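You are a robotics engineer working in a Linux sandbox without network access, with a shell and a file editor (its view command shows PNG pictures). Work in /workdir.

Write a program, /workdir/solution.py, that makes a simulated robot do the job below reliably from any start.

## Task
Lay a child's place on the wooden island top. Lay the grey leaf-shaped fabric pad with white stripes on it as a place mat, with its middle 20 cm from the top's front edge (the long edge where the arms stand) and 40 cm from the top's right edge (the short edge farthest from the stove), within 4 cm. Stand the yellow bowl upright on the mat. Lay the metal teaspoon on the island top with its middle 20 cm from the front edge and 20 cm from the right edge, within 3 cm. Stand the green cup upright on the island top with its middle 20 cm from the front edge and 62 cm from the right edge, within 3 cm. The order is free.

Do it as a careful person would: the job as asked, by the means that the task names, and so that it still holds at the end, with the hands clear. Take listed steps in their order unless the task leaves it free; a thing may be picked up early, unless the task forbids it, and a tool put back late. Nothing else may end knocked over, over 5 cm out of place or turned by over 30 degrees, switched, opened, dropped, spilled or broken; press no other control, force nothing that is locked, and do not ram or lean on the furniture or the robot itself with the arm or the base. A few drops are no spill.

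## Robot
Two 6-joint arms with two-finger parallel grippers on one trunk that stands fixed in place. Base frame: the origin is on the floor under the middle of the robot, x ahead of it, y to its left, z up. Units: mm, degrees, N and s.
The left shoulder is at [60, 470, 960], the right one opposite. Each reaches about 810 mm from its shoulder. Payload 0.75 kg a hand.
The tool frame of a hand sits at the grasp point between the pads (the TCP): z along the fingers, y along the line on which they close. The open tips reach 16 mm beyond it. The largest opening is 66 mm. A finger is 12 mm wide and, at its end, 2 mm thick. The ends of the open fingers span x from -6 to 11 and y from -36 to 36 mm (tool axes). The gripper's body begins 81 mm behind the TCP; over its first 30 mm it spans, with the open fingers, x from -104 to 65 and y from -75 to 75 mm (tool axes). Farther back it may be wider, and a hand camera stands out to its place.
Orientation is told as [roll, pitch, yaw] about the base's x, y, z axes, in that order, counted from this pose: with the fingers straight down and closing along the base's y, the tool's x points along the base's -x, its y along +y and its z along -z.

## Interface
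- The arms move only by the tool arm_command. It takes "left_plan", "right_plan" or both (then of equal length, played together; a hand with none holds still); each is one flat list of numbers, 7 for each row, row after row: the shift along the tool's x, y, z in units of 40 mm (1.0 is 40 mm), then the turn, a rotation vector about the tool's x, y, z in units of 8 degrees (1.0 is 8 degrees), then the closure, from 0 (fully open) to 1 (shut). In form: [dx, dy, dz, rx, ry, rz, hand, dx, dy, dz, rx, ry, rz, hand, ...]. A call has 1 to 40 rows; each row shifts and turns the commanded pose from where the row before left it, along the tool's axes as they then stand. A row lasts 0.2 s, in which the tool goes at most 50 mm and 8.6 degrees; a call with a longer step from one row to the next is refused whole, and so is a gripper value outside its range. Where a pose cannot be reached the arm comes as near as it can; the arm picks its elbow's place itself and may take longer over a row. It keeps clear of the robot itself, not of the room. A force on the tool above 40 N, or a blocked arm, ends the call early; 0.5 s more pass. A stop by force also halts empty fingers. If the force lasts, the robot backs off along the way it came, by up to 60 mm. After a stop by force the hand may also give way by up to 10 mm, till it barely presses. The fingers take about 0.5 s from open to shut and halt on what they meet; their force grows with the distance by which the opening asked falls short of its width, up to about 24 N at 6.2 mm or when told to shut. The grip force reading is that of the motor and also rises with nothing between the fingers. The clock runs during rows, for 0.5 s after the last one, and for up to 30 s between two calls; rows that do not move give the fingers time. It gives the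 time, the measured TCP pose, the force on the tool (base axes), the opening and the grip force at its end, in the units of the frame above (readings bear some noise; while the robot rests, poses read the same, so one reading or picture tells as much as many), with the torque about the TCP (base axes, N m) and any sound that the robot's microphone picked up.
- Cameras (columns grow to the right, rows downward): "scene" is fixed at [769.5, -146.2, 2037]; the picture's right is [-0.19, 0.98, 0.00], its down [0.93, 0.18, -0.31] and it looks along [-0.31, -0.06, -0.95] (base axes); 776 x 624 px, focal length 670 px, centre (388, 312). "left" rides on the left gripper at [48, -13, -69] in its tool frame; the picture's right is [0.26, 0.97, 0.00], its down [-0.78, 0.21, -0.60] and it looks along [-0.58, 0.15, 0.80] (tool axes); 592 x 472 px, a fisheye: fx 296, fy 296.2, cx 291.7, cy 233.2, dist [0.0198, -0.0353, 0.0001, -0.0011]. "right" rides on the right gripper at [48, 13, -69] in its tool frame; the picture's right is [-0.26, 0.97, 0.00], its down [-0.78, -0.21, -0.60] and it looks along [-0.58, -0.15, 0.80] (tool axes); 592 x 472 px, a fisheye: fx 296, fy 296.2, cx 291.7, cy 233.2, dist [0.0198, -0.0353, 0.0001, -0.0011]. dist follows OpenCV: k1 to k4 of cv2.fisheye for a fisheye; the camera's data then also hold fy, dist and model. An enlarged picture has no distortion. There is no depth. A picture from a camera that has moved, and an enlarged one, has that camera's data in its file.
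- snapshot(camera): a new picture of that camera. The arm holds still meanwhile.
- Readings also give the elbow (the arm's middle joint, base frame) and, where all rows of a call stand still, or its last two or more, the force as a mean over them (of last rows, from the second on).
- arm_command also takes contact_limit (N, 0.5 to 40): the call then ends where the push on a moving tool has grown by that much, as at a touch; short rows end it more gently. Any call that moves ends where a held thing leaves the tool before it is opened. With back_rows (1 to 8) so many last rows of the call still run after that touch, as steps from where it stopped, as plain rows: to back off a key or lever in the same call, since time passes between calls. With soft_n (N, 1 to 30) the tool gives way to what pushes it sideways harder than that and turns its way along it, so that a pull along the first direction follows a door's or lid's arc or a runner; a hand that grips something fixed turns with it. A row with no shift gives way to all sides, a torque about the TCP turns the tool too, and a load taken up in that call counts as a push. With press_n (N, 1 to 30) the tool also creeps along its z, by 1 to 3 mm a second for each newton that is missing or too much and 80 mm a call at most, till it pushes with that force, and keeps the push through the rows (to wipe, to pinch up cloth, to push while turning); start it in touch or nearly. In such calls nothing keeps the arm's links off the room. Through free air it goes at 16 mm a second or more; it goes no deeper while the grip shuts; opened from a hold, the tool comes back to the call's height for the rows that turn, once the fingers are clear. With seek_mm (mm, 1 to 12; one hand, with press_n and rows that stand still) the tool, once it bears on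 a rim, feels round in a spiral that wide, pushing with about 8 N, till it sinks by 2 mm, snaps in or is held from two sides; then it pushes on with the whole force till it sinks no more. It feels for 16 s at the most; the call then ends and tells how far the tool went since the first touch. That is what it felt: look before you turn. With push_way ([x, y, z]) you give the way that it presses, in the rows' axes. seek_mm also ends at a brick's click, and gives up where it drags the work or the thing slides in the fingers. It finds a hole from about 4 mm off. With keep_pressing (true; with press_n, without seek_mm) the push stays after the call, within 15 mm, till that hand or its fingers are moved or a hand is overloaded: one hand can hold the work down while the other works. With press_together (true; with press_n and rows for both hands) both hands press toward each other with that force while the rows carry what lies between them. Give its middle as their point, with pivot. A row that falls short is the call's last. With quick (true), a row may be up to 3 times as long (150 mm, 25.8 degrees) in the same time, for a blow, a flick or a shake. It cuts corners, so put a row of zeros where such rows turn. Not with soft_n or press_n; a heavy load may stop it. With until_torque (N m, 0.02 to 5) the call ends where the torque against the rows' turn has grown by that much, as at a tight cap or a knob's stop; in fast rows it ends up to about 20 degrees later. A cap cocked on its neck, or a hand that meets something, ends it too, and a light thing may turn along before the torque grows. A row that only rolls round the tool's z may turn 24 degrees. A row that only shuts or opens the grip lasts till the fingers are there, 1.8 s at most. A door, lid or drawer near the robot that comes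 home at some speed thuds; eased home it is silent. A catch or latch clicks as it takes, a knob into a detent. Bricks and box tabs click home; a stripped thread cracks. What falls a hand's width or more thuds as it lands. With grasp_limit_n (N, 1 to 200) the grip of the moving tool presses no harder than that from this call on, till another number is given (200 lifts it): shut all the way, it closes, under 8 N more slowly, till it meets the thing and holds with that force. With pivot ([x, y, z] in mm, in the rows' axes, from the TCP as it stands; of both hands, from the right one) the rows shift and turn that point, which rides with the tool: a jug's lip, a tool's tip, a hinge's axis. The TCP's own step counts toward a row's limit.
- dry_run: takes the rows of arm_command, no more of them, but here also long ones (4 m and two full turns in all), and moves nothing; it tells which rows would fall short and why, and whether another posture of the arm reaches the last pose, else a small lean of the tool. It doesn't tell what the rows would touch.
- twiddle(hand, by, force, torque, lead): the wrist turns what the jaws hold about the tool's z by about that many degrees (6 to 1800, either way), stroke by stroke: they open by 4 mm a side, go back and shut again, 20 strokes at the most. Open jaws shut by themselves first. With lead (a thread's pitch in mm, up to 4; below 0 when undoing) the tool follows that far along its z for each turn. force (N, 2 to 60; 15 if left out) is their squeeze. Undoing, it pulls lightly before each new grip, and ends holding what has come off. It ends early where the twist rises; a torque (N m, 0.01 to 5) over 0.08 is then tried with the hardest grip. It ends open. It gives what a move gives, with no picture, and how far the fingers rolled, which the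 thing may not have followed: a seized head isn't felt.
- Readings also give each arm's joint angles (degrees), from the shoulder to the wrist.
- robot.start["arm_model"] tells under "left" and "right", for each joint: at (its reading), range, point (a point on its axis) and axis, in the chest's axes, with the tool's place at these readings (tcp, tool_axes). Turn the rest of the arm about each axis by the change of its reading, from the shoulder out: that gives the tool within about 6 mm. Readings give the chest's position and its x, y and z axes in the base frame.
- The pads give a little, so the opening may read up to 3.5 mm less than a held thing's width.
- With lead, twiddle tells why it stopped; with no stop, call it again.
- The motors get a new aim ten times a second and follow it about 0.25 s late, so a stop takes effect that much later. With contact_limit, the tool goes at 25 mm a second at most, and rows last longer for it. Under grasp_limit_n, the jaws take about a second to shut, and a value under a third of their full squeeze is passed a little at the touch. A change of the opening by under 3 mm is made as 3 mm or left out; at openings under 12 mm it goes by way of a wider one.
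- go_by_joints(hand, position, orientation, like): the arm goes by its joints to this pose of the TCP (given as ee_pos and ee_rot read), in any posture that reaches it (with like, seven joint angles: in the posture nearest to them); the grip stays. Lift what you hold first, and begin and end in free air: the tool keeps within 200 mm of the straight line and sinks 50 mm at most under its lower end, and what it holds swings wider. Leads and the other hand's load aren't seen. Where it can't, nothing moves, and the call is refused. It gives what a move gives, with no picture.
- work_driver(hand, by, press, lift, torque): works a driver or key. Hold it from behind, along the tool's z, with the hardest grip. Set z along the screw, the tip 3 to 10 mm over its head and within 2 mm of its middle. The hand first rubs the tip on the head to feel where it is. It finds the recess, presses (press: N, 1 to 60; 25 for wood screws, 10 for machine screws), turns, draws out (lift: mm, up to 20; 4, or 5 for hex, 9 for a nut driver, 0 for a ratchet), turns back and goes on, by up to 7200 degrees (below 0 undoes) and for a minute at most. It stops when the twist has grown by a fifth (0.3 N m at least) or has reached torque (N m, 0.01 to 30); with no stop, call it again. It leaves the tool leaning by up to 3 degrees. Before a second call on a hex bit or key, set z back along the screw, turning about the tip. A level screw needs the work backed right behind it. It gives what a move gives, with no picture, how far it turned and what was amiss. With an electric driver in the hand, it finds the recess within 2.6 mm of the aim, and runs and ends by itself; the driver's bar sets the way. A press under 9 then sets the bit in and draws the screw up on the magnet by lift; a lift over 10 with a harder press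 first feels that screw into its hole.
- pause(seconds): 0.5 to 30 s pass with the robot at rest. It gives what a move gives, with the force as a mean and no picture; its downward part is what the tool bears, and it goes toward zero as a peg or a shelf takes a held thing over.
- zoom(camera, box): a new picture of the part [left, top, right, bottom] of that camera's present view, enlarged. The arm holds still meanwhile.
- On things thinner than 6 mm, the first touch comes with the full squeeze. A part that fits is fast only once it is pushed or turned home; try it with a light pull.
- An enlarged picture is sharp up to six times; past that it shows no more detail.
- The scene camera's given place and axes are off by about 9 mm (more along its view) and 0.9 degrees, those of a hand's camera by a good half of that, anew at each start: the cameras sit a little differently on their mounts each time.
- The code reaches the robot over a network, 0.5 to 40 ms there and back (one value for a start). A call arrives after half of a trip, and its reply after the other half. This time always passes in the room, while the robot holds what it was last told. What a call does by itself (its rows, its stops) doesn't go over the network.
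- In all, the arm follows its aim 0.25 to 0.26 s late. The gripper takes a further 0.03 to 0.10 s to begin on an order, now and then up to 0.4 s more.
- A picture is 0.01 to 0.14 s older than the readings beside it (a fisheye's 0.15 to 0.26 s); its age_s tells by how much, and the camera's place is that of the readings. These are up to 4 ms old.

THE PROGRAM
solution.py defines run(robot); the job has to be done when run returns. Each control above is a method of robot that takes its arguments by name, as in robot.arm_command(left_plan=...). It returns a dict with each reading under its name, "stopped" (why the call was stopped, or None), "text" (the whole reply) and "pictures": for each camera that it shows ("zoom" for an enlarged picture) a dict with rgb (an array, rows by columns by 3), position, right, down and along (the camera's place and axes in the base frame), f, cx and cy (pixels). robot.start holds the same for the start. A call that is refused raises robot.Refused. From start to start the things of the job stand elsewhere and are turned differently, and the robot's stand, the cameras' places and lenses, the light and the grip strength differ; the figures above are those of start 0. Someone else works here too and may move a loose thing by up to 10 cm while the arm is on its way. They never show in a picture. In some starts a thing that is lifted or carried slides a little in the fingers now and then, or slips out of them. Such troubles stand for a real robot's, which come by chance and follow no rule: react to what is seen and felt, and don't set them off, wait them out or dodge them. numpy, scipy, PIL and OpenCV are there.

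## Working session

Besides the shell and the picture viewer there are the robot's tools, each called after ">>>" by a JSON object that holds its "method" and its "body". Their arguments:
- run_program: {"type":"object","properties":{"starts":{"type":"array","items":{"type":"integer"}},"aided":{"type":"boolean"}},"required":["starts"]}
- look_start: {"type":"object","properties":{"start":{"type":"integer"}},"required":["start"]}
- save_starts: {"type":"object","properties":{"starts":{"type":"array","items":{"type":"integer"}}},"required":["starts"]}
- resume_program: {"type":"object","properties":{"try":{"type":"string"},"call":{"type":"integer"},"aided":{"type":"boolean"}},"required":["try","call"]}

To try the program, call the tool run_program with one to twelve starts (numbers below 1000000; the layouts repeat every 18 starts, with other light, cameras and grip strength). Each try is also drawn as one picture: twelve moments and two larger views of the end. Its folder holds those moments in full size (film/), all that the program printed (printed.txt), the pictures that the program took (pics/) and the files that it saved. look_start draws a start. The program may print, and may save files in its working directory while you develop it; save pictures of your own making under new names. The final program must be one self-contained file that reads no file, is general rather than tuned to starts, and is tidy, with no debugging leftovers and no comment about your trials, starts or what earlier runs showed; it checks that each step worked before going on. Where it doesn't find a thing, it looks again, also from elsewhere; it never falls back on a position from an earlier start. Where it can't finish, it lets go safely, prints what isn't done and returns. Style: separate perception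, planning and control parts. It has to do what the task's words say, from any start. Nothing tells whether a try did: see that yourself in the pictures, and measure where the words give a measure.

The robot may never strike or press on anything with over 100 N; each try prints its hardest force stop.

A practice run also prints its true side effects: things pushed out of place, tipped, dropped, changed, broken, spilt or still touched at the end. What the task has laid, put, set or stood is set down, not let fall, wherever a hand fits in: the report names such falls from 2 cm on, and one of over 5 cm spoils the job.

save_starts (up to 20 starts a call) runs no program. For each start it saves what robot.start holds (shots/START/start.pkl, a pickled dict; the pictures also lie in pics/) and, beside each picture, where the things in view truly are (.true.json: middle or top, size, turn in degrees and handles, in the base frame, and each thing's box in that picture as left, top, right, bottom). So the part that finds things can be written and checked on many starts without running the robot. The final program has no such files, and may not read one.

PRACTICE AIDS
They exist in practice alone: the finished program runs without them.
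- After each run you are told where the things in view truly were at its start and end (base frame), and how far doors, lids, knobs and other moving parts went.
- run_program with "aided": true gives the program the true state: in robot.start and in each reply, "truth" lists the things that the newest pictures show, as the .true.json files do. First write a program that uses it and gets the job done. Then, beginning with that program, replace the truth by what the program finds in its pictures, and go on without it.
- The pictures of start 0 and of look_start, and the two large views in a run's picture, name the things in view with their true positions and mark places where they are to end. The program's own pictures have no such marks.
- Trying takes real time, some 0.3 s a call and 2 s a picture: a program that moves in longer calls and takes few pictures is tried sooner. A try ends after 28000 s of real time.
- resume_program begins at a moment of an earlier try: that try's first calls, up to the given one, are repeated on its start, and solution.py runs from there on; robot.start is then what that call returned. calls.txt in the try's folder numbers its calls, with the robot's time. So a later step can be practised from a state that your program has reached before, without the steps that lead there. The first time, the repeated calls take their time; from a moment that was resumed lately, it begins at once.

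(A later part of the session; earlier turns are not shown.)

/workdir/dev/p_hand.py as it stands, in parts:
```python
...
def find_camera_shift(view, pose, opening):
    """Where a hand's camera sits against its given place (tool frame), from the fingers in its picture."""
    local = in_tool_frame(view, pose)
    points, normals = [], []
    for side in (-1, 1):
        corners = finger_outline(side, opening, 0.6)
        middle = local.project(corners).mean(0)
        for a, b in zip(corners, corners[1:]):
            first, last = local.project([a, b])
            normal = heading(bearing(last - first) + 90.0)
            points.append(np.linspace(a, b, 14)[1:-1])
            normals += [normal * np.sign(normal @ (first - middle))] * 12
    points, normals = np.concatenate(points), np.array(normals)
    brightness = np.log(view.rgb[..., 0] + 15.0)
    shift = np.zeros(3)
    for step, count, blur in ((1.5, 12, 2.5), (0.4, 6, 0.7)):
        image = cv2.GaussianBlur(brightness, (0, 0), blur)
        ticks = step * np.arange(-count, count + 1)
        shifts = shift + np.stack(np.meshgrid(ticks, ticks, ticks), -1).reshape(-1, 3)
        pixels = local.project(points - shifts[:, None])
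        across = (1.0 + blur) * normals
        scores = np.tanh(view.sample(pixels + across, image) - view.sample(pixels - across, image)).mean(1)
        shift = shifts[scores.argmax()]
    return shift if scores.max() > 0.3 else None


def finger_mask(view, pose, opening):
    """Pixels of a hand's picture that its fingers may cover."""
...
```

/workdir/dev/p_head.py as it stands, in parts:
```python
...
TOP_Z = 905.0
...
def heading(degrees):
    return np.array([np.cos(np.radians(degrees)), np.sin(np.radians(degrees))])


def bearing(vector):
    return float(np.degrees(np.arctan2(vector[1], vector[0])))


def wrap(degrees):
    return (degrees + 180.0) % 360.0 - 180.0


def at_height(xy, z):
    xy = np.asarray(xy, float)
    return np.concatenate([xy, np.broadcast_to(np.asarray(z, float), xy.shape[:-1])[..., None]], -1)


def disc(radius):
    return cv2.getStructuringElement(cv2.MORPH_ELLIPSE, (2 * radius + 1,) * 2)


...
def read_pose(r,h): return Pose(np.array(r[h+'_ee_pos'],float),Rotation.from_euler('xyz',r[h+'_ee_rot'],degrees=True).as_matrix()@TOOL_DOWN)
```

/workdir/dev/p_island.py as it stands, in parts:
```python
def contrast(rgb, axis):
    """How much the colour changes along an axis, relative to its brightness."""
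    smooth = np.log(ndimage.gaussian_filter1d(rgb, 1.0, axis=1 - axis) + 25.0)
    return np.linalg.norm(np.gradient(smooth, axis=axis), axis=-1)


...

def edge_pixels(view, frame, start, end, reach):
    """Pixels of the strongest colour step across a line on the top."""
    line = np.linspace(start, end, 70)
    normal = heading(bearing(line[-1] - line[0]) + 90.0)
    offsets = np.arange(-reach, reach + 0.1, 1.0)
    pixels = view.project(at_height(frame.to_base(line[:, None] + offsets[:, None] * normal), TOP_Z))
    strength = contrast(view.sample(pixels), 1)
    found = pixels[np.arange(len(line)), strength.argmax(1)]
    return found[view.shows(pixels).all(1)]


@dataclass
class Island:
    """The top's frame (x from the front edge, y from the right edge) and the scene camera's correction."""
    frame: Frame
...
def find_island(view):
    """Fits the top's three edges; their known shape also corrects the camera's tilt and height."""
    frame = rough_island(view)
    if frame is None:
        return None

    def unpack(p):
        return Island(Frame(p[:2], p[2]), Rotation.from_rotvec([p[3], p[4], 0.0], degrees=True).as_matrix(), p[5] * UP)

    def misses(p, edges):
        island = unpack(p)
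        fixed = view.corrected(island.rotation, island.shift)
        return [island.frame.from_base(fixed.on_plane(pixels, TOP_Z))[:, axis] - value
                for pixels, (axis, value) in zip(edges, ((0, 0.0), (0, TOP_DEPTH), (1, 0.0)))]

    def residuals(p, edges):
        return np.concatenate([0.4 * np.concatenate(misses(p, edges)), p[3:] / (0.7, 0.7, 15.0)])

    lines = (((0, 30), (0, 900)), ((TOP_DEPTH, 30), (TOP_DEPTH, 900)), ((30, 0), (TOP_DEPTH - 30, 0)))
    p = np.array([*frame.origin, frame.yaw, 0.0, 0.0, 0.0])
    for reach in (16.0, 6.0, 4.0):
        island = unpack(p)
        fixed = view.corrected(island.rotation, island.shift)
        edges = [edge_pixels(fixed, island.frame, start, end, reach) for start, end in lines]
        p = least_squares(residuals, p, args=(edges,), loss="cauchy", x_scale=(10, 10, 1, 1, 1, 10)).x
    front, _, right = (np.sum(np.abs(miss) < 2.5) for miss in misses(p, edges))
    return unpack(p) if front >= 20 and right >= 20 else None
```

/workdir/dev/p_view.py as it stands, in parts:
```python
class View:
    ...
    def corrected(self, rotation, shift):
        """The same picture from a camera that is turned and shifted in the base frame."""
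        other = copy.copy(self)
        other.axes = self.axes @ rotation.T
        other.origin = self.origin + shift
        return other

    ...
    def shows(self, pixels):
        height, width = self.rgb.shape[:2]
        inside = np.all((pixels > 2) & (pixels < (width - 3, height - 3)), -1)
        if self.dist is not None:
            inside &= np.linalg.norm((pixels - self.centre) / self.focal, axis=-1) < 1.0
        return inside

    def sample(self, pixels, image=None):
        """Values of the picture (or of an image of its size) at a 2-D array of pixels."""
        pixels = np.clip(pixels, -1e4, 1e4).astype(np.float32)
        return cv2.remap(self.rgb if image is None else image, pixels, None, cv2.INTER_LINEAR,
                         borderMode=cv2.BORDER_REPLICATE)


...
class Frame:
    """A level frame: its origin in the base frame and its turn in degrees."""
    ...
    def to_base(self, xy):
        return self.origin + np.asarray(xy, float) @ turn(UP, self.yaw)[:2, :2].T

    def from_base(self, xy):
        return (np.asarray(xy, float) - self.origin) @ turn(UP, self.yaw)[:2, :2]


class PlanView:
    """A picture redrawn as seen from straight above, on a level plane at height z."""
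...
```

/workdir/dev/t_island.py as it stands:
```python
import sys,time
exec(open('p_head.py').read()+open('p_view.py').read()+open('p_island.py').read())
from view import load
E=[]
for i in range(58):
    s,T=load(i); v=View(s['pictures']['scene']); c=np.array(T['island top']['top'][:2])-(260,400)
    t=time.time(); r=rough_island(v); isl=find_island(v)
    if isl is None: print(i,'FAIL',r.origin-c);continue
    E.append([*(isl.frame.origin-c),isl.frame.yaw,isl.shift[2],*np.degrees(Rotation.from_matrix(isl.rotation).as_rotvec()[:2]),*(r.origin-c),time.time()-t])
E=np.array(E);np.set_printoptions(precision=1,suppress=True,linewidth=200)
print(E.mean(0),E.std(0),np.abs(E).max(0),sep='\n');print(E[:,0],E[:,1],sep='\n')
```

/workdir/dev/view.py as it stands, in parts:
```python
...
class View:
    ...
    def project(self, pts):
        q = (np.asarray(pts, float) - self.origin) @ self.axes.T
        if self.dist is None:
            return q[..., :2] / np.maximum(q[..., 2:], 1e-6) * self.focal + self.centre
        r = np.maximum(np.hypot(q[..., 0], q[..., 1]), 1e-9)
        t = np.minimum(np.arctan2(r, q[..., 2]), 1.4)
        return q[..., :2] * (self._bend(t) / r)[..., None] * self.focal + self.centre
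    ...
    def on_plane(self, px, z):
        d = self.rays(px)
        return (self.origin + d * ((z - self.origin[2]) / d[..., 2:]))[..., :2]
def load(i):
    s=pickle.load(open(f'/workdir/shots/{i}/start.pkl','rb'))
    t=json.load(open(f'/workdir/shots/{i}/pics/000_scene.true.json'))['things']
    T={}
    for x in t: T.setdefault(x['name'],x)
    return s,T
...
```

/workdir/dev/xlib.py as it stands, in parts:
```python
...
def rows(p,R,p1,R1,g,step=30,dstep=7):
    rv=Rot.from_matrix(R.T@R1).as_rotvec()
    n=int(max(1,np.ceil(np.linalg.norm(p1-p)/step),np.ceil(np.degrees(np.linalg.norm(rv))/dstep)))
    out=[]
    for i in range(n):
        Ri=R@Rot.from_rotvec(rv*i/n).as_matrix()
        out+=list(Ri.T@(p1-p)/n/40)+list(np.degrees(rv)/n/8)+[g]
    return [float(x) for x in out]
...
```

View /workdir/tmp/s.png

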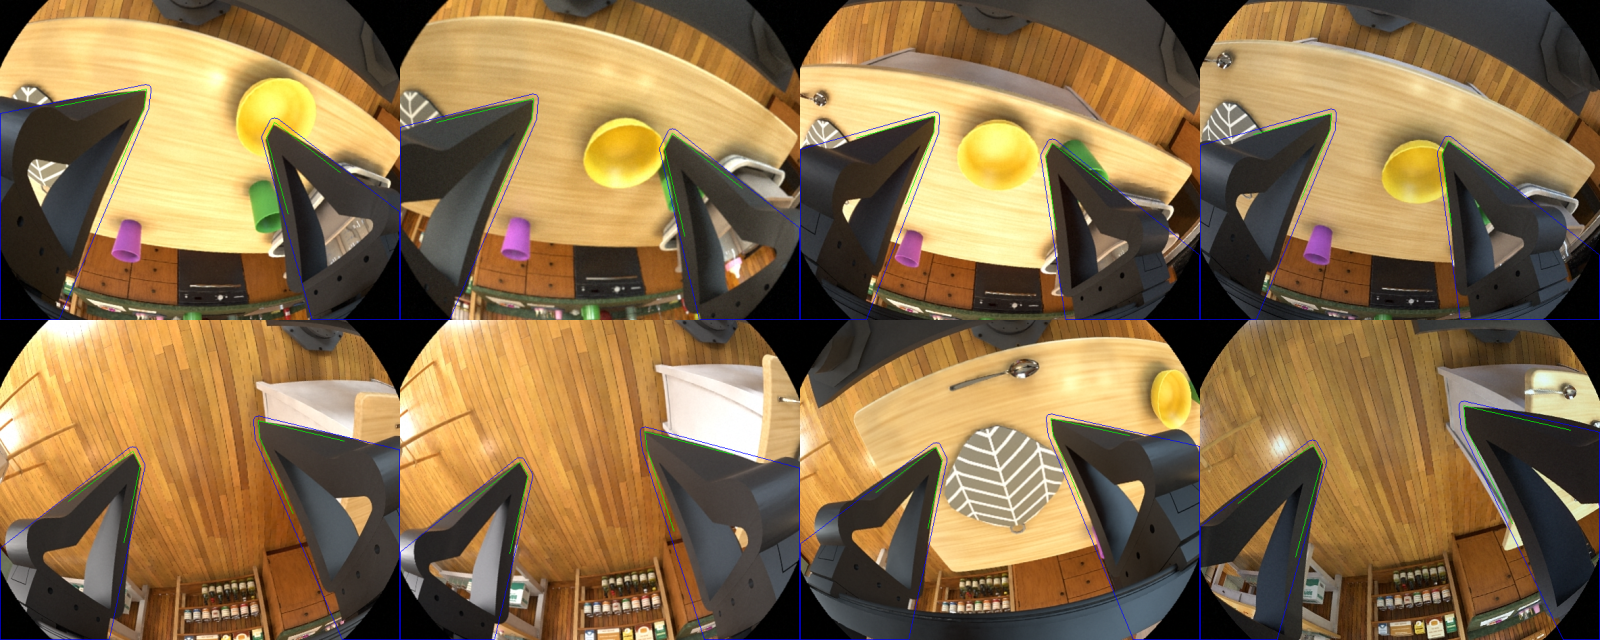

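```bash
cd /workdir/dev; sed -i 's/((1.5, 12, 2.5), (0.4, 6, 0.7))/((1.8, 12, 2.5), (0.4, 7, 0.7))/' p_hand.py
cat > p_round.py <<'EOF'

def yellowness(rgb):
    r, g, b = np.moveaxis(rgb, -1, 0)
    return (g - b - 0.7 * np.maximum(r - g, 0) - 3.0 * np.maximum(g - r, 0)) / (g + 30.0)


def greenness(rgb):
    r, g, b = np.moveaxis(rgb, -1, 0)
    return (g - np.maximum(r, b)) / (g + 25.0)


@dataclass(frozen=True)
class Vessel:
    """A round, open thing: its outer profile as (height, radius) pairs, and its colour."""
    profile: tuple
    colour: object

    @property
    def height(self):
        return self.profile[-1][0]

    @property
    def radius(self):
        return self.profile[-1][1]

    def rings(self, count=12):
        heights = np.linspace(0.0, self.height, count)
        return heights, np.interp(heights, *zip(*self.profile))


VESSELS = {"bowl": Vessel(((0, 34), (10, 45), (22, 52), (34, 56), (46, 58.5)), yellowness),
           "cup": Vessel(((0, 25), (85, 32.3)), greenness)}


def free_outline(blob, hidden):
    """Pixels of a blob's outline that lie on its convex hull and border on nothing that hides it."""
    contours, _ = cv2.findContours(blob.astype(np.uint8), cv2.RETR_EXTERNAL, cv2.CHAIN_APPROX_NONE)
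    outline = np.concatenate(contours)[:, 0]
    near_hull = np.zeros(blob.shape, np.uint8)
    cv2.polylines(near_hull, [cv2.convexHull(outline)], True, 1, 5)
    free = (near_hull > 0) & (cv2.dilate(hidden.astype(np.uint8), disc(3)) == 0)
    return outline[free[outline[:, 1], outline[:, 0]]].astype(float)


def vessel_outlines(view, vessel, hidden, search):
    """Outlines of the largest patches of the vessel's colour that reach into the searched pixels."""
    smooth = cv2.GaussianBlur(view.rgb, (0, 0), 1.0)
    score = vessel.colour(smooth)
    usable = search & ~hidden
    if usable.sum() < 200:
        return []
    background = np.percentile(score[usable], 35)
    peak = cv2.erode(np.where(usable, score, -1.0).astype(np.float32), disc(3)).max()
    if peak - background < 0.13:
        return []
    patches = (score > background + 0.5 * (peak - background)) & ~hidden
    labels, count = ndimage.label(cv2.morphologyEx(patches.astype(np.uint8), cv2.MORPH_OPEN, disc(1)))
    areas = np.bincount(labels[usable], minlength=count + 1)[1:]
    shade = smooth.max(-1) < 0.35 * np.median(smooth.max(-1)[usable])
    blobs = [labels == k + 1 for k in np.argsort(-areas)[:3] if areas[k] > 150]
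    if len(blobs) > 1:
        blobs.append(np.any(blobs[:2], 0))
    return [free_outline(blob, hidden | (shade & ~patches)) for blob in blobs]


def silhouette_gaps(origin, rays, vessel, foot, lean):
    """By how much each ray passes outside a vessel (mm); zero for the rays along its outline."""
    axes = Rotation.from_rotvec([*lean, 0.0], degrees=True).as_matrix()
    start, rays = (origin - foot) @ axes, rays @ axes
    heights, radii = vessel.rings()
    steps = (heights - start[2]) / np.minimum(rays[:, 2:], -0.05)
    offsets = start[:2] + steps[..., None] * rays[:, None, :2]
    distance = np.linalg.norm(offsets, axis=-1) + 1e-9
    slant = np.einsum("ijk,ik->ij", offsets, rays[:, :2]) / distance / rays[:, 2:]
    return ((distance - radii) / np.hypot(1.0, slant)).min(1)


@dataclass
class Sighting:
    """Where a thing was seen: the middle of its underside, its turn, and its lean about x and y."""
    foot: np.ndarray
    yaw: float = 0.0
    lean: tuple = (0.0, 0.0)
    support: float = 0.0

    @property
    def xy(self):
        return self.foot[:2]


def fit_vessel(view, vessel, outline, z, z_spread, lean_spread):
    outline = outline[::max(1, len(outline) // 150)]
    rays = view.rays(outline)
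    start = np.median(view.on_plane(outline, z + 0.8 * vessel.height), 0)

    def gaps(p):
        return silhouette_gaps(view.origin, rays, vessel, p[:3], p[3:])

    def residuals(p):
        return np.concatenate([np.tanh(gaps(p) / soft) * soft * 0.25, (p[2:] - (z, 0, 0)) / spreads])

    p = np.array([*start, z, 0.0, 0.0])
    for soft, spreads in ((20.0, (0.3, 0.2, 0.2)), (5.0, (z_spread, 0.5, 0.5)), (2.5, (z_spread, *[lean_spread] * 2))):
        p = least_squares(residuals, p, max_nfev=30).x
    good = np.abs(gaps(p)) < 2.5
    around = outline[good] - view.project(p[:3] + 0.7 * vessel.height * UP)
    sectors = np.unique(np.floor(np.arctan2(around[:, 1], around[:, 0]) / np.pi * 12))
    return Sighting(p[:3], lean=tuple(p[3:]), support=len(sectors) / 24 * good.mean())


def find_vessel(view, vessel, hidden, search, z, z_spread=0.3, lean_spread=0.2):
    """An upright vessel that stands at about height z, or None."""
    fits = [fit_vessel(view, vessel, outline, z, z_spread, lean_spread)
            for outline in vessel_outlines(view, vessel, hidden, search) if len(outline) > 30]
    return max(fits, key=lambda fit: fit.support, default=None)


def pixel_grid(view):
    height, width = view.rgb.shape[:2]
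    return np.stack(np.meshgrid(np.arange(width), np.arange(height)), -1).astype(float)

EOF
cat > t_round.py <<'EOF'
import time
exec(''.join(open(f'p_{n}.py').read() for n in 'head view island hand round'.split()))
from view import load
np.set_printoptions(precision=2,suppress=True,linewidth=200)
E={'bowl':[],'cup':[]};ISL={}
for i in range(58):
    s,T=load(i); v=View(s['pictures']['scene']); c=np.array(T['island top']['top'][:2])-(260,400)
    isl=find_island(v);ISL[i]=(isl.frame.origin,isl.frame.yaw,isl.rotation,isl.shift);v=v.corrected(isl.rotation,isl.shift)
    g=pixel_grid(v);xy=isl.frame.from_base(v.on_plane(g,TOP_Z));search=(xy[...,0]>0)&(xy[...,0]<520)&(xy[...,1]>0)&(xy[...,1]<1100)
    for n,tn in(('bowl','toddler bowl'),('cup','toddler cup')):
        t=time.time();f=find_vessel(v,VESSELS[n],~v.shows(g),search,TOP_Z)
        if f is None: print(i,n,'none');continue
        e=isl.frame.from_base(f.xy)-(np.array(T[tn]['centre'][:2])-c);E[n].append([*e,f.support,time.time()-t])
        if np.abs(e).max()>8 or f.support<.6: print(i,n,e,f.support)
for n in E: e=np.array(E[n]);print(n,e.mean(0),e.std(0))
pickle=__import__('pickle');pickle.dump(ISL,open('isl.pkl','wb'))
EOF
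python3 t_round.py
```

```text
4 cup [ 2.21 -1.31] 0.5024928774928775
5 cup [2.62 1.21] 0.3854166666666667
6 cup [-1.13  2.54] 0.5973451327433629
7 cup [-0.74  1.46] 0.5614657210401891
8 cup [1.43 0.17] 0.5758928571428572
9 bowl [-0.05 13.79] 1.0
9 cup [-1.11 14.46] 0.7507716049382717
11 bowl [  8.09 -10.72] 0.9371069182389937
11 cup [  8.78 -11.67] 0.412621359223301
13 cup [-1.07  1.96] 0.565
16 cup [0.79 1.59] 0.531055900621118
21 cup [-2.09  3.01] 0.545770202020202
23 cup [-0.55  6.43] 0.5267094017094017
24 cup [-0.85  4.41] 0.3646723646723647
28 bowl [ 5.54 -2.84] 0.562962962962963
28 cup [1.49 0.2 ] 0.29207516339869277
30 cup [-0.09  3.13] 0.5691964285714286
33 bowl [  4.3  -24.93] 0.9958677685950413
33 cup [  0.42 -27.44] 0.4642454954954955
34 cup [-1.72  1.18] 0.520042194092827
35 cup [-0.84  0.61] 0.4839544513457557
37 bowl [-0.81  8.28] 1.0
37 cup [-1.96 12.02] 0.3885135135135135
38 cup [ 4.74 -1.56] 0.5773809523809523
39 bowl [-0.03  6.01] 0.31806615776081426
42 cup [0.17 1.66] 0.5924036281179138
44 bowl [ 0.04 13.07] 1.0
44 cup [-0.2  14.03] 0.59375
46 cup [-0.46  0.81] 0.4242424242424242
48 bowl [-1.77 12.41] 1.0
48 cup [-2.44 12.53] 0.3778248587570621
52 cup [-0.89  1.09] 0.4561237373737374
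56 bowl [  6.11 -13.41] 0.8913043478260869
56 cup [  6.16 -14.53] 0.3055555555555556
57 bowl [ -0.05 -10.09] 0.875
57 cup [-1.43 -9.98] 0.5484374999999999
bowl [0.17 0.79 0.94 0.08] [1.98 5.61 0.12 0.01]
cup [-0.18  1.41  0.65  0.09] [2.1  6.15 0.18 0.02]
```

```bash
cd /workdir/dev; cat > t_v.py <<'EOF'
import pickle
exec(''.join(open(f'p_{n}.py').read() for n in 'head view island hand round'.split()))
from view import load
ISL=pickle.load(open('isl.pkl','rb'));rows=[];cups=[]
for i in (33,9,11,44,48,56):
    s,T=load(i); v=View(s['pictures']['scene']);o,yaw,R,sh=ISL[i];print(i,Rotation.from_matrix(R).as_rotvec(degrees=True).round(2),sh[2].round(1));v=v.corrected(R,sh);fr=Frame(o,yaw)
    strips=[]
    for xr,yr,tr in(((-25,25),(-50,900),0),((495,545),(-50,900),0),((-50,900),(-25,25),1)):
        p=PlanView(v,fr,xr,yr,TOP_Z,1.0);im=(p.rgb*p.valid[...,None])[...,::-1].astype(np.uint8)
        im=np.ascontiguousarray(im.transpose(1,0,2) if tr else im);im[25,::12]=(255,0,0);im[25,1::12]=(255,0,0);strips.append(im)
    rows.append(np.vstack(strips))
for i in (5,24,28,37,48,56,9,1,46,35):
    s,T=load(i); v=View(s['pictures']['scene']);o,yaw,R,sh=ISL[i];v=v.corrected(R,sh);fr=Frame(o,yaw)
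    g=pixel_grid(v);xy=fr.from_base(v.on_plane(g,TOP_Z));search=(xy[...,0]>0)&(xy[...,0]<520)&(xy[...,1]>0)&(xy[...,1]<1100)
    V=VESSELS['cup'];ol=vessel_outlines(v,V,~v.shows(g),search)[0];f=find_vessel(v,V,~v.shows(g),search,TOP_Z)
    c=ol.mean(0).astype(int)-38;im=np.zeros((76,76,3),np.uint8);q=s['pictures']['scene']['rgb'][c[1]:c[1]+76,c[0]:c[0]+76,::-1];im[:q.shape[0],:q.shape[1]]=q;im=cv2.resize(im,(190,190))
    for q in ol: cv2.circle(im,tuple(((q-c+.5)*2.5).astype(int)),0,(0,0,255))
    for h,r in V.profile:
        for q in v.project(f.foot+at_height(r*heading(np.arange(0,360,10)).T,h)): cv2.circle(im,tuple(((q-c+.5)*2.5).astype(int)),0,(255,0,0))
    cups.append(im)
cv2.imwrite('../tmp/s.png',np.vstack([np.hstack([np.vstack(rows[:3]),np.vstack(rows[3:])]),np.hstack(cups)]))
EOF
python3 t_v.py
```

```text
33 [ 3.13 -0.5   0.  ] 0.9
9 [-0.87 -0.82  0.  ] -0.9
11 [ 0.08 -0.31  0.  ] -28.8
44 [-1.01  0.39  0.  ] -12.7
48 [0.4  0.02 0.  ] -20.1
56 [-0.26 -0.07  0.  ] -26.1
```

View /workdir/tmp/s.png

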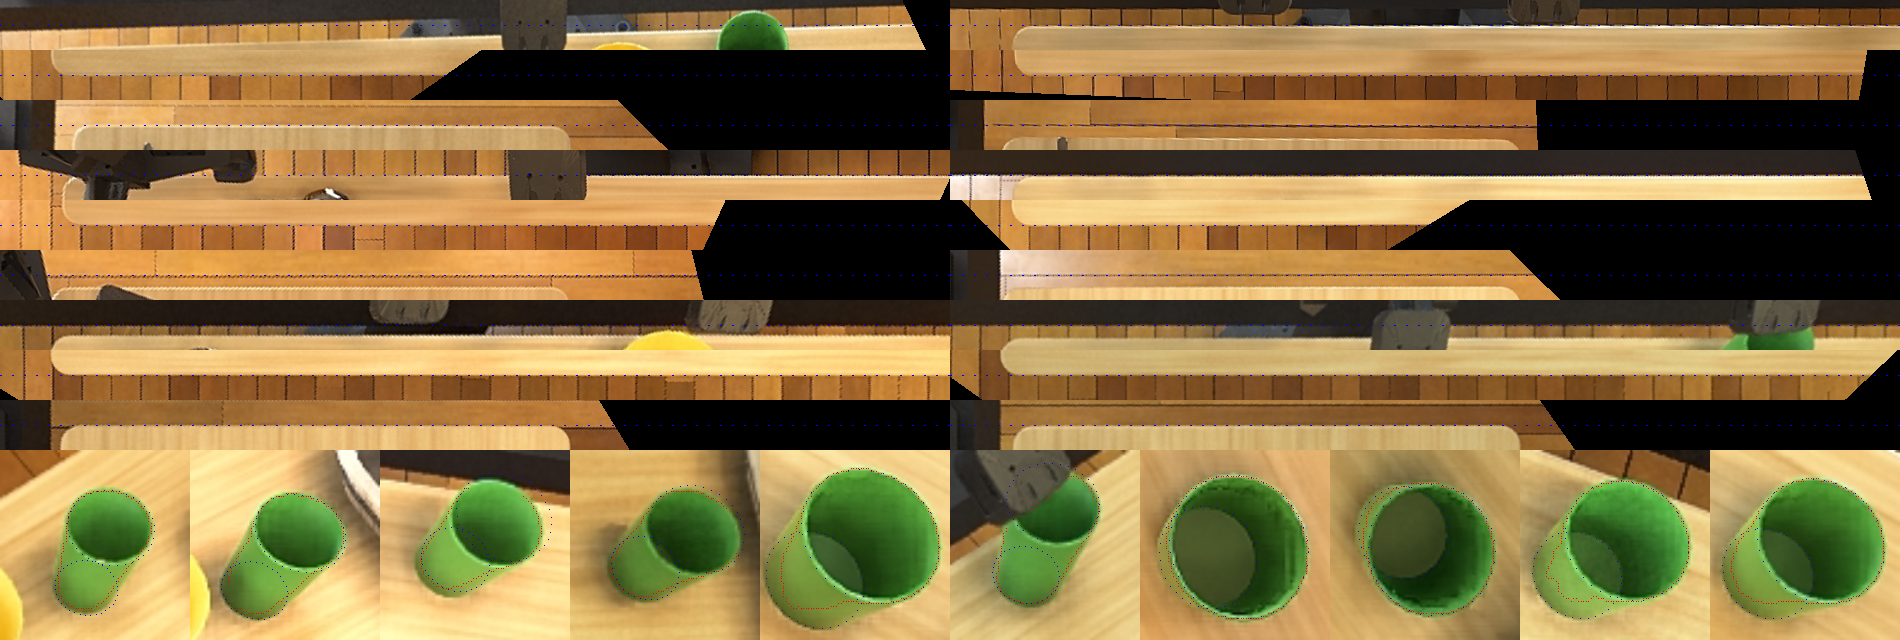

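```bash
cd /workdir/dev; python3 - <<'EOF'
s=open('p_island.py').read()
a=s.index('def edge_pixels');b=s.index('@dataclass')
s=s[:a]+'''def edge_pixels(view, frame, start, end, reach):
    """Pixels of the first clear colour step met when crossing a line on the top from left to right."""
    line = np.linspace(start, end, 350)
    outward = heading(bearing(line[-1] - line[0]) - 90.0)
    offsets = np.arange(-reach, reach + 0.1, 0.75)
    pixels = view.project(at_height(frame.to_base(line[:, None] + offsets[:, None] * outward), TOP_Z))
    strength = contrast(ndimage.uniform_filter1d(view.sample(pixels), 5, axis=0), 1)[::5]
    pixels = pixels[::5]
    beyond = np.arange(len(offsets)) - (strength > 0.035).argmax(1)[:, None]
    found = pixels[np.arange(len(pixels)), (strength * (beyond >= 0) * (beyond < 7)).argmax(1)]
    return found[view.shows(pixels).all(1) & (strength.max(1) > 0.035)]


'''+s[b:]
s=s.replace("lines = (((0, 30), (0, 900)),","lines = (((0, 900), (0, 30)),")
s=s.replace("for reach in (16.0, 6.0, 4.0):","for reach, scale in ((28.0, 2.0), (16.0, 1.0), (8.0, 0.5)):").replace('loss="cauchy", x_scale','loss="cauchy", f_scale=scale, x_scale')
open('p_island.py','w').write(s)
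s=open('p_round.py').read()
s=s.replace("    colour: object\n","    colour: object\n    threshold: float\n").replace("yellowness),","yellowness, 0.45),").replace("greenness)}","greenness, 0.3)}").replace("background + 0.5 * (peak","background + vessel.threshold * (peak")
open('p_round.py','w').write(s)
EOF
sed -i 's/np.abs(e).max()>8/np.abs(e).max()>6/' t_round.py; python3 t_round.py
```

```text
1 bowl [-3.28 66.69] 0.30100000000000005
1 cup [ 1.91 69.94] 0.6786858974358975
2 bowl [-22.47   9.12] 0.1695460704607046
2 cup [177.29 241.23] 0.14714714714714713Traceback (most recent call last):
  File "/workdir/dev/t_round.py", line 8, in <module>
    isl=find_island(v);ISL[i]=(isl.frame.origin,isl.frame.yaw,isl.rotation,isl.shift);v=v.corrected(isl.rotation,isl.shift)
                               ^^^^^^^^^
AttributeError: 'NoneType' object has no attribute 'frame'
```

```bash
cd /workdir/dev; cat > t_v.py <<'EOF'
import pickle
exec(''.join(open(f'p_{n}.py').read() for n in 'head view island hand round'.split()))
from view import load
ISL=pickle.load(open('isl.pkl','rb'))
np.set_printoptions(linewidth=250,suppress=True)
for i in (1,2,10,15,0,45):
    s,T=load(i); v=View(s['pictures']['scene']);o,yaw,R,sh=ISL[i];v=v.corrected(R,sh);fr=Frame(o,yaw)
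    for start,end in (((0, 900), (0, 30)), ((TOP_DEPTH, 30), (TOP_DEPTH, 900)), ((30, 0), (TOP_DEPTH - 30, 0))):
        line = np.linspace(start, end, 350)
        outward = heading(bearing(line[-1] - line[0]) - 90.0)
        offsets = np.arange(-15, 10 + 0.1, 1)
        pixels = v.project(at_height(fr.to_base(line[:, None] + offsets[:, None] * outward), TOP_Z))
        st = contrast(ndimage.uniform_filter1d(v.sample(pixels), 5, axis=0), 1)[v.shows(pixels).all(1)]
        print(i,(np.median(st,0)*1000).astype(int))
EOF
python3 t_v.py
```

```text
1 [ 14  13  15  13  14  21  23  22  16  15  19  36 131  77 302 662 350  46  35  13   7   7   7   6   6   9]
1 [ 16  20  18  14  10  13  12  14  22  19  19  26  39  62 235 465 261  46  46   6   5   7   6   5   6   9]
1 [  3   2   2   2   2   2   2   2   3   3   8  22 119 117 186 493 300  23  46  17   8  12  13  11   7   7]
2 [ 17  14  19  17  13  15  17  18  19  17  20  31  73  70 263 384 125  49  42  19  14  14  14  15  16  19]
2 [ 22  21  14  10  12  12  10  17  23  18  17  17  32  40 230 600 271  75  45  11  13  11   8  10  10  15]
2 [  7   5   5   4   4   4   5   5   5   5   8  17  91  83 252 554 255  55  45   9  10  11  12  12  12  12]
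10 [ 16  17  24  22  13  19  17  18  15  13  19  48  82  38 270 588 285  63  28  12   7   7   6   7   7   8]
10 [ 12  14  16   9   8  14   9  11  15  15  11  25  50  69 180 333 202  27  16   7   6   7   7   6   6   9]
10 [  4   3   3   3   4   3   3   4   4   7  11  49 111  56 156 292 183  48  22  11   7   7   5   6  10  12]
15 [ 14  14  22  20  15  18  20  19  17  16  19  25  31  91 248 339 203  44  21  13   7   7   7   6   6   9]
15 [ 15  16  14  10  14  11   8  13  17  14  14  13  21  52 256 445 284  29  23   6   7   7   5   4   5   6]
15 [  2   2   2   1   2   2   2   2   2   4  12  29  32  26 156 248 188  66  16  10   7   8  12  10   5   6]
0 [ 17  17  22  20  15  19  23  22  20  26  49  94 102  58 250 305 191  64  21  19  10   6   6   6   6   7]
0 [ 17  17  14   9  11  13  13  17  20  21  25  84 101 111 250 437 311  59  43  24  13   9   9   8   8  10]
0 [  4   4   4   3   3   3   3   3   4   5  29  82 108  35 185 317 201  55  16  14   9   7   6   6   8   8]
45 [ 10  12  14  17  19  19  18  17  15  10  18  21  43  92 172 246 194  86  29  18  12  10   8   8  10  10]
45 [  8   9  11   9   9   9   9   9  13  13  15  14  20  76 249 388 298 113  23  14   8   7   6   6   5   6]
45 [  3   2   3   2   3   3   3   3   4   7  11  10  22  93 197 252 192  88  31  14  11   9   8  11  12  12]
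```

```bash
cd /workdir/dev; sed -i 's/reach + 0.1, 0.75)/reach + 0.1, 1.0)/; s/strength > 0.035/strength > 0.11/; s/strength.max(1) > 0.035/strength.max(1) > 0.11/; s/(beyond < 7)/(beyond < 6)/' p_island.py; python3 t_round.py; python3 t_island.py | head -3
```

```text
39 bowl [-0.2   1.28] 0.34781323877068554
bowl [-0.5   1.33  0.96  0.07] [0.67 1.14 0.1  0.01]
cup [-1.61  2.03  0.96  0.12] [0.98 1.32 0.09 0.06]
[-0.7 -2.5  0.1  5.3 -0.2  0.   1.   5.5  0.4]
[ 9.8  8.2  0.5 11.2  0.5  0.3 13.3 13.3  0. ]
[31.9 20.9  1.2 33.8  1.2  0.8 37.  34.   0.4]
```

```bash
cd /workdir/dev; cat > t_v.py <<'EOF'
import pickle
exec(''.join(open(f'p_{n}.py').read() for n in 'head view island hand round'.split()))
from view import load
np.set_printoptions(linewidth=250,suppress=True,precision=1)
ISL=pickle.load(open('isl.pkl','rb'));o,yaw,R,sh=ISL[0];fr=Frame(o,yaw)
L=pickle.load(open('../runs/002_start0/log.pkl','rb'))
v=View(L[0][1]['pictures']['zoom']).corrected(R,sh)
p=PlanView(v,fr,(240-140,240+140),(240-140,240+140),TOP_Z+16,0.5)
m=ndimage.binary_fill_holes(ndimage.binary_closing(p.rgb[...,2]/p.rgb[...,0]>0.68,iterations=2))
b=cv2.morphologyEx(m.astype(np.uint8),cv2.MORPH_OPEN,disc(40));c=np.array(ndimage.center_of_mass(b));print('body centre vs truth',c/2-140)
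ol=cv2.findContours(b,0,1)[0][0][:,0,::-1]-c;a=np.degrees(np.arctan2(ol[:,1],ol[:,0]));r=np.hypot(*ol.T)/2
print(np.array([r[abs(wrap(a-k))<3].mean() for k in range(0,360,15)]))
ring=m&(b==0);lab,n=ndimage.label(ndimage.binary_opening(ring,iterations=5));k=np.bincount(lab[lab>0]).argmax();q=np.argwhere(lab==k);print('ring',(q.min(0)-c)/2,(q.max(0)-c)/2)
v=View(L[1][1]['pictures']['zoom']).corrected(R,sh)
q=PlanView(v,fr,(65-30,65+30),(194-80,194+80),TOP_Z+9,0.2)
im=q.rgb[...,::-1].astype(np.uint8).copy();im[::50,::5]=(255,0,0);im[::5,::50]=(255,0,0)
L=pickle.load(open('../runs/003_start0/log.pkl','rb'))
cv2.imwrite('../tmp/s.png',im)
EOF
python3 t_v.py
```

```text
body centre vs truth [-13.    1.2]
[115.  108.6 104.  101.5 106.2 113.7 116.1 110.9 103.5 100.  103.5 109.6 112.5 109.8 104.1 101.  104.9 112.3 116.2 112.4 104.8 100.3 102.8 107.7]
ring [112.  -16.2] [140.   17.3]
```

View /workdir/tmp/s.png

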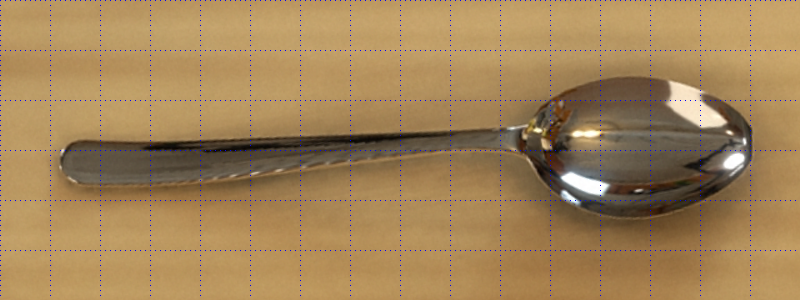

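```bash
cd /workdir/dev; cat >> p_head.py <<'EOF'
MAT_RADIUS, MAT_BULGE, MAT_HEIGHT, MAT_LOOP = 108.0, 7.0, 18.0, 125.0
SPOON_LENGTH, SPOON_HEIGHT = 140.0, 11.0
EOF
cat > p_flat.py <<'EOF'

def correlate(image, kernel):
    return cv2.filter2D(image.astype(np.float32), -1, kernel.astype(np.float32), borderType=cv2.BORDER_CONSTANT)


def kernel_grid(radius, cell):
    ticks = cell * np.arange(-int(radius / cell), int(radius / cell) + 1)
    return np.meshgrid(ticks, ticks, indexing="ij")


def averaging(mask):
    return mask / mask.sum()


def mat_outline(centre, yaw, angles):
    radii = MAT_RADIUS + MAT_BULGE * np.cos(np.radians(4.0 * (angles - yaw)))
    return centre + (radii * heading(angles)).T


def find_mat(view, hidden, frame, x_range, y_range):
    """The striped pad. Its place is its body's centre, and its yaw points to its loop (NaN if that is hidden)."""
    plan = PlanView(view, frame, x_range, y_range, TOP_Z + MAT_HEIGHT - 2.0, 2.0)
    valid = plan.valid & (view.sample(plan.pixels, hidden.astype(np.float32)) == 0)
    warmth = plan.rgb @ np.float32([1.5, 0.0, -0.8])
    ground = cv2.morphologyEx(plan.rgb, cv2.MORPH_OPEN, disc(4))
    stripes = (np.log((plan.rgb[..., 2] + 10.0) / (ground[..., 2] + 10.0)) > 0.35) & valid
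    stripes &= plan.rgb[..., 2] > 0.6 * plan.rgb[..., 0]
    radius = np.hypot(*kernel_grid(145.0, plan.cell))
    density = correlate(stripes, averaging(radius < 100.0))
    if density.max() < 0.03:
        return None
    densest = np.linalg.norm(plan.xy - plan.xy[np.unravel_index(density.argmax(), density.shape)], axis=-1)
    striped = cv2.dilate(stripes.astype(np.uint8), disc(9)).astype(bool)
    warmth = cv2.morphologyEx(warmth, cv2.MORPH_OPEN, disc(4))
    grey = np.median(warmth[striped & valid & (densest < 90.0)])
    wood = np.percentile(warmth[valid & (densest < 220.0)], 75)
    woodiness = np.clip((warmth - grey) / max(wood - grey, 1.0), 0.0, 1.0)
    votes = valid * (1.0 * (striped & (woodiness < 0.3)) - (woodiness > 0.5))
    scores = correlate(votes, averaging(radius < 100.0) - averaging((radius > 118.0) & (radius < 140.0)))
    centre = plan.xy[np.unravel_index((scores * (density > 0.4 * density.max())).argmax(), scores.shape)]

    def on_plan(image, xy):
        cells = (frame.from_base(xy) - (x_range[0], y_range[0])) / plan.cell
        return ndimage.map_coordinates(image.astype(np.float32), np.moveaxis(cells, -1, 0), order=1)

    angles = np.arange(0.0, 360.0, 3.0)
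    spokes = centre + np.arange(80.0, 141.0)[:, None] * heading(angles).T[:, None]
    across = on_plan(woodiness, spokes)
    edge = spokes[np.arange(len(angles)), np.gradient(across, axis=1).argmax(1)]
    clean = (across[:, 0] < 0.3) & (across[:, -1] > 0.5) & (on_plan(valid, spokes).min(1) > 0.9)
    edge = edge[clean & (on_plan(striped, edge + 0.1 * (centre - edge)) > 0.5)]
    if len(edge) < 15:
        return None

    def gaps(p):
        spoke = edge - p[:2]
        angle = np.arctan2(spoke[:, 1], spoke[:, 0]) - np.radians(p[2])
        return np.linalg.norm(spoke, axis=1) - MAT_RADIUS - MAT_BULGE * np.cos(4.0 * angle)

    fit = min((least_squares(gaps, [*centre, yaw], loss="cauchy", f_scale=2.0) for yaw in (0.0, 30.0, 60.0)),
              key=lambda result: result.cost)
    centre, corners = fit.x[:2], fit.x[2] + np.arange(0.0, 360.0, 90.0)
    patch = np.stack(kernel_grid(12.0, 2.0), -1).reshape(-1, 2)
    loops = [on_plan(plan.rgb[..., 0], centre + (MAT_LOOP + 5.0) * heading(c) + patch) for c in corners]
    roughness = [np.std(loop) / np.mean(loop) if np.median(loop) > 0.7 * np.median(loops) else 0.0 for loop in loops]
    plain = max(roughness) < 1.5 * sorted(roughness)[-2]
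    return Sighting(at_height(centre, TOP_Z), np.nan if plain else wrap(corners[np.argmax(roughness)]),
                    support=np.sum(np.abs(gaps(fit.x)) < 5.0) / len(angles))


def spoon_parts(along, across):
    """Masks of a teaspoon's handle and bowl and of the bare wood beside each, from distances to its middle."""
    handle_gap = np.abs(across) - np.interp(along, (-55.0, 23.0), (4.5, 2.3))
    bowl_gap = 14.0 * (np.hypot((along - 46.5) / 23.0, across / 14.0) - 1.0)
    return ((handle_gap < 0) & (along > -69.0) & (along < 23.0),
            ((handle_gap > 2.0) & (handle_gap < 7.0) & (along > -76.0) & (along < 15.0))
            | ((handle_gap <= 2.0) & (along > -78.0) & (along < -72.0)),
            bowl_gap < 0,
            (bowl_gap > 2.0) & (bowl_gap < 7.0) & (along > 30.0))


def strangeness(plan, valid):
    """How much each cell of a plan view differs from the wood around it, from 0 to 1."""
    filled = np.where(valid[..., None], plan.rgb, np.median(plan.rgb[valid], 0))
    wood = cv2.medianBlur(filled.astype(np.uint8), 2 * int(35.0 / plan.cell) + 1)
    difference = np.log((filled + 15.0) / (wood + 15.0))
    tint = difference[..., 2] - difference[..., 0]
    return np.minimum(np.hypot(difference.mean(-1), 2.0 * tint) / 0.6, 1.0)


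def match_spoon(plan, image, frame, yaws):
    """The best place of the spoon's shape in an image on a plan view, over the given turns."""
    x, y = kernel_grid(80.0, plan.cell)
    best = Sighting(np.zeros(3))
    for yaw in yaws:
        c, s = heading(yaw - frame.yaw)
        handle, beside, bowl, around = map(averaging, spoon_parts(c * x + s * y, c * y - s * x))
        scores = np.sqrt(np.maximum(correlate(image, handle - beside), 0) * np.maximum(correlate(image, bowl - around), 0))
        cell = np.unravel_index(scores.argmax(), scores.shape)
        if scores[cell] > best.support:
            best = Sighting(at_height(plan.xy[cell], TOP_Z), wrap(yaw), support=float(scores[cell]))
    return best


def find_spoon(view, hidden, frame, x_range, y_range):
    """The teaspoon; its yaw points from its handle to its bowl."""
    found, yaws = None, np.arange(0.0, 360.0, 5.0)
    for cell in (2.0, 0.8):
        plan = PlanView(view, frame, x_range, y_range, TOP_Z + SPOON_HEIGHT, cell)
        valid = plan.valid & (view.sample(plan.pixels, hidden.astype(np.float32)) == 0)
        if valid.sum() < 500:
            return None
        found = match_spoon(plan, strangeness(plan, valid), frame, yaws)
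        if found.support < 0.15:
            return None
        frame, x_range, y_range = Frame(found.xy, found.yaw), (-90.0, 90.0), (-36.0, 36.0)
        yaws = found.yaw + np.arange(-4.0, 4.1, 1.0)
    return found

EOF
cat > t_flat.py <<'EOF'
import time,pickle
exec(''.join(open(f'p_{n}.py').read() for n in 'head view island hand round flat'.split()))
from view import load
np.set_printoptions(precision=2,suppress=True,linewidth=200)
ISL=pickle.load(open('isl.pkl','rb'));E={'mat':[],'spoon':[]}
for i in range(58):
    s,T=load(i); v=View(s['pictures']['scene']); c=np.array(T['island top']['top'][:2])-(260,400)
    o,yaw,R,sh=ISL[i];v=v.corrected(R,sh);fr=Frame(o,yaw);g=pixel_grid(v)
    xy=fr.from_base(v.on_plane(g,TOP_Z));off=~((xy[...,0]>3)&(xy[...,0]<517)&(xy[...,1]>3))
    for n,tn,fn,hid in(('mat','pot holder',find_mat,~v.shows(g)),('spoon','teaspoon',find_spoon,off)):
        t=time.time();f=fn(v,hid,fr,(-40,560),(-60,900))
        if f is None: print(i,n,'none');continue
        e=fr.from_base(f.xy)-(np.array(T[tn]['centre'][:2])-c)+((13,0) if n=='mat' else 0);ey=wrap(f.yaw-yaw-(90 if n=='spoon' else 0));E[n].append([*e,ey,f.support,time.time()-t])
        if np.abs(e).max()>4 or f.support<.45 or not abs(ey)<5: print(i,n,e,round(ey,1),round(f.support,2))
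for n in E: e=np.array(E[n]);print(n,np.nanmedian(e,0),np.nanstd(e,0))
EOF
python3 t_flat.py
```

```text
0 mat [1.47 0.69] nan 0.81
1 mat [-1.5   1.35] nan 0.83
2 mat [0.21 1.26] nan 0.82
3 mat [1.04 0.55] -90.1 0.87
3 spoon [-0.98  4.2 ] 0.4 0.59
4 mat [ 4.52 -2.78] nan 0.82
5 mat [ 1.6  -1.44] nan 0.91
6 mat [-0.11 -1.46] nan 0.83
7 mat [-0.32 -0.86] nan 0.8
8 mat [ 3.57 -3.78] nan 0.72
9 mat [-0.72  4.78] nan 0.8
10 mat [-1.49  2.63] nan 0.81
11 mat [ 1.23 -3.28] nan 0.85
12 mat [ 2.32 -1.34] nan 0.83
13 mat [-1.76  0.39] nan 0.8
13 spoon [-0.8   5.61] 2.4 0.56
15 mat [-1.08  3.09] nan 0.85
16 mat [ 0.4  -0.13] nan 0.79
16 spoon [-4.23 23.07] 7.2 0.61
17 mat [ 0.2  -0.59] nan 0.85
18 mat [0.39 4.25] nan 0.88
18 spoon [-0.2  4.4] 2.0 0.8
19 mat [-1.84 -1.11] nan 0.88
20 mat [-1.41  1.1 ] nan 0.73
20 spoon [159.16 172.41] 32.0 0.5
21 mat [ 0.85 -3.03] nan 0.87
22 mat [ 0.92 -2.43] nan 0.92
23 mat [ 0.1  -2.04] nan 0.78
24 mat [-0.38 -1.02] nan 0.94
25 mat [0.81 0.14] nan 0.82
26 mat [-5.8  -3.86] nan 0.83
27 mat [ 0.27 -1.6 ] nan 0.82
28 mat [ 1.28 -1.07] nan 0.96
29 mat [ 1.77 -0.72] nan 0.95
30 mat [ 0.1  -2.11] nan 0.85
31 mat [ 0.08 -1.9 ] nan 0.84
32 mat [ 1.84 -1.49] nan 0.82
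33 mat [1.34 2.51] nan 0.81
34 mat [0.55 0.29] nan 0.91
35 mat [1.   0.79] nan 0.86
36 mat [-1.86  4.82] nan 0.72
37 mat [ 2.27 -2.88] nan 0.74
38 mat [-0.21  0.34] nan 0.86
39 mat [-1.11  0.96] nan 0.73
39 spoon [203.27 258.45] 31.5 0.48
40 mat [-2.55 -2.45] nan 0.85
41 mat [-0.76 -0.12] nan 0.83
41 spoon [232.34 137.46] 34.1 0.51
42 mat [-1.75 -0.48] nan 0.78
43 mat [0.57 2.14] nan 0.82
44 mat [1.46 0.04] nan 0.92
45 mat [-2.57  3.83] nan 0.82
45 spoon [-0.8  4.4] 2.0 0.61
46 mat [ 0.72 -0.28] nan 0.91
47 mat [ 1.38 -0.59] nan 0.82
48 mat [1.06 1.81] nan 0.86
49 mat [ 0.66 -1.43] nan 0.88
50 mat [1.05 0.2 ] nan 0.83
51 mat [-2.75 -0.09] nan 0.77
51 spoon [-68.26 424.14] -174.7 0.35
52 mat [-0.5  -1.05] nan 0.86
53 mat [-0.52 -0.04] nan 0.92
53 spoon [205.17  34.05] 32.7 0.49
54 mat [1.2  0.45] nan 0.92
55 mat [0.27 3.92] nan 0.78
56 mat [ 0.33 -1.48] nan 0.82
57 mat [0.28 1.94] nan 0.85
57 spoon [-1.   4.2] 1.1 0.59
mat [  0.28  -0.21 -45.14   0.83   0.04] [ 1.62  2.07 45.    0.05  0.  ]
spoon [-0.    1.4   1.94  0.72  0.88] [52.25 68.86 24.55  0.09  0.03]
```

```bash
cd /workdir/dev; python3 - <<'EOF'
s=open('p_flat.py').read()
a=s.index("    centre, corners = fit.x");b=s.index("def spoon_parts")
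s=s[:a]+"    return Sighting(at_height(fit.x[:2], TOP_Z), support=np.sum(np.abs(gaps(fit.x)) < 5.0) / len(angles))\n\n\n"+s[b:]
a=s.index("def mat_outline");b=s.index("def find_mat")
s=s[:a]+s[b:]
s=s.replace("The striped pad. Its place is its body's centre, and its yaw points to its loop (NaN if that is hidden).","The striped pad: found by its stripes, measured by its outline, a square with round corners.")
open('p_flat.py','w').write(s)
EOF
cat > t_prof.py <<'EOF'
import time,pickle
exec(''.join(open(f'p_{n}.py').read() for n in 'head view island hand round flat'.split()))
from view import load
np.set_printoptions(precision=1,suppress=True,linewidth=200)
s,T=load(0);shift=find_camera_shift(View(s['pictures']['left']),read_pose(s,'left'),66);print(shift)
L=pickle.load(open('../runs/003_start0/log.pkl','rb'));last=s;D=[]
foot={'bowl':np.array([385,109,905.]),'cup':np.array([365,236,905.])}
for tag,h,p,R,r in L:
    if 'left_ee_pos' in r: last=r
    if tag=='snap' and 'left' in r['pictures'] and last['left_gripper_width']>60:
        P=read_pose(last,'left');v=View(r['pictures']['left']).corrected(np.eye(3),P.axes@shift)
        g=pixel_grid(v);hid=finger_mask(v,P,66)|~v.shows(g);ol={}
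        for n in foot:
            c=v.project(foot[n]+(0,0,25));search=np.linalg.norm(g-c,axis=-1)<70
            o=vessel_outlines(v,VESSELS[n],hid,search)
            if o: ol[n]=o[0][::3]
        D.append((P,v,ol))
        print('TCP',P.position,end=' ')
        for n in ol:
            f=fit_vessel(v,VESSELS[n],ol[n],905,8,4);print(n,f.foot-foot[n],np.array(f.lean),round(f.support,2),end=' ')
        print()
H=(0,8,16,24,32,39,46)
def res(p):
    V={'bowl':Vessel(tuple(zip(H,p[:7])),None,0),'cup':Vessel(((0,p[7]),(85,p[8])),None,0)};out=[np.diff(p[:7],3)*.5]
    for k,(P,v,ol) in enumerate(D):
        q=p[9+6*k:15+6*k];R=Rotation.from_rotvec(q[3:],degrees=True).as_matrix();w=v.corrected(R,P.position+R@(v.origin-P.position)-v.origin+q[:3])
        out.append(q/(10,10,6,5,5,5))
        for n in ol: out.append(.5*silhouette_gaps(w.origin,w.rays(ol[n]),V[n],foot[n],(0,0)))
    return np.concatenate(out)
r=least_squares(res,[34,43,49,53,55,57,58.5,25,32.3]+[0]*6*len(D),loss='soft_l1',f_scale=.5,max_nfev=60)
print(r.x[:9]);print(r.x[9:].reshape(-1,6),np.median(abs(r.fun))*2)
EOF
python3 t_prof.py
```

```text
[ 6.4 -2.6 -5. ]
TCP [ 287.4   43.1 1100.7] bowl [ 5.6 10.1  2.6] [ 1.5 -0.4] 0.72 cup [-46.   30.9   0.6] [-1.4 -2.7] 0.09 
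TCP [ 298.7   99.5 1051.4] cup [-63.1   0.2   0.8] [-1.2 -2.1] 0.12 
TCP [ 338.2  100.5 1027.8] cup [4.1 8.1 5.4] [0.6 0.3] 0.54 
TCP [ 342.4  217.1 1054.4] cup [2.4 9.7 1.4] [2.2 0. ] 0.92 
TCP [ 271.   166.8 1017.4] bowl [ 8.4  3.7 -0.6] [ 0.2 -0.3] 0.48 cup [3.7 6.1 8. ] [ 2. -1.] 0.62 
TCP [250.  169.9 937.2] bowl [7.6 1.8 4.9] [1.6 1.9] 0.54 cup [-186.6  -81.5   -2.2] [-2.7  8.2] 0.12 
[26.1 38.2 46.1 50.6 53.4 55.5 56.8 25.5 31.7]
[[ 2.3 -2.5 -3.6 -1.9  1.1  0.6]
 [-1.1 -1.7 -0.8 -2.5  1.2  0.2]
 [-0.7 -0.2  1.1 -3.6  1.1  0.4]
 [ 0.1 -2.4 -1.9 -2.9  1.1 -0.2]
 [-0.6 -2.3 -2.5 -3.2  1.1  0.9]
 [-5.9 -0.1  0.5 -2.5  2.4 -0.7]] 0.27883795268684797
```

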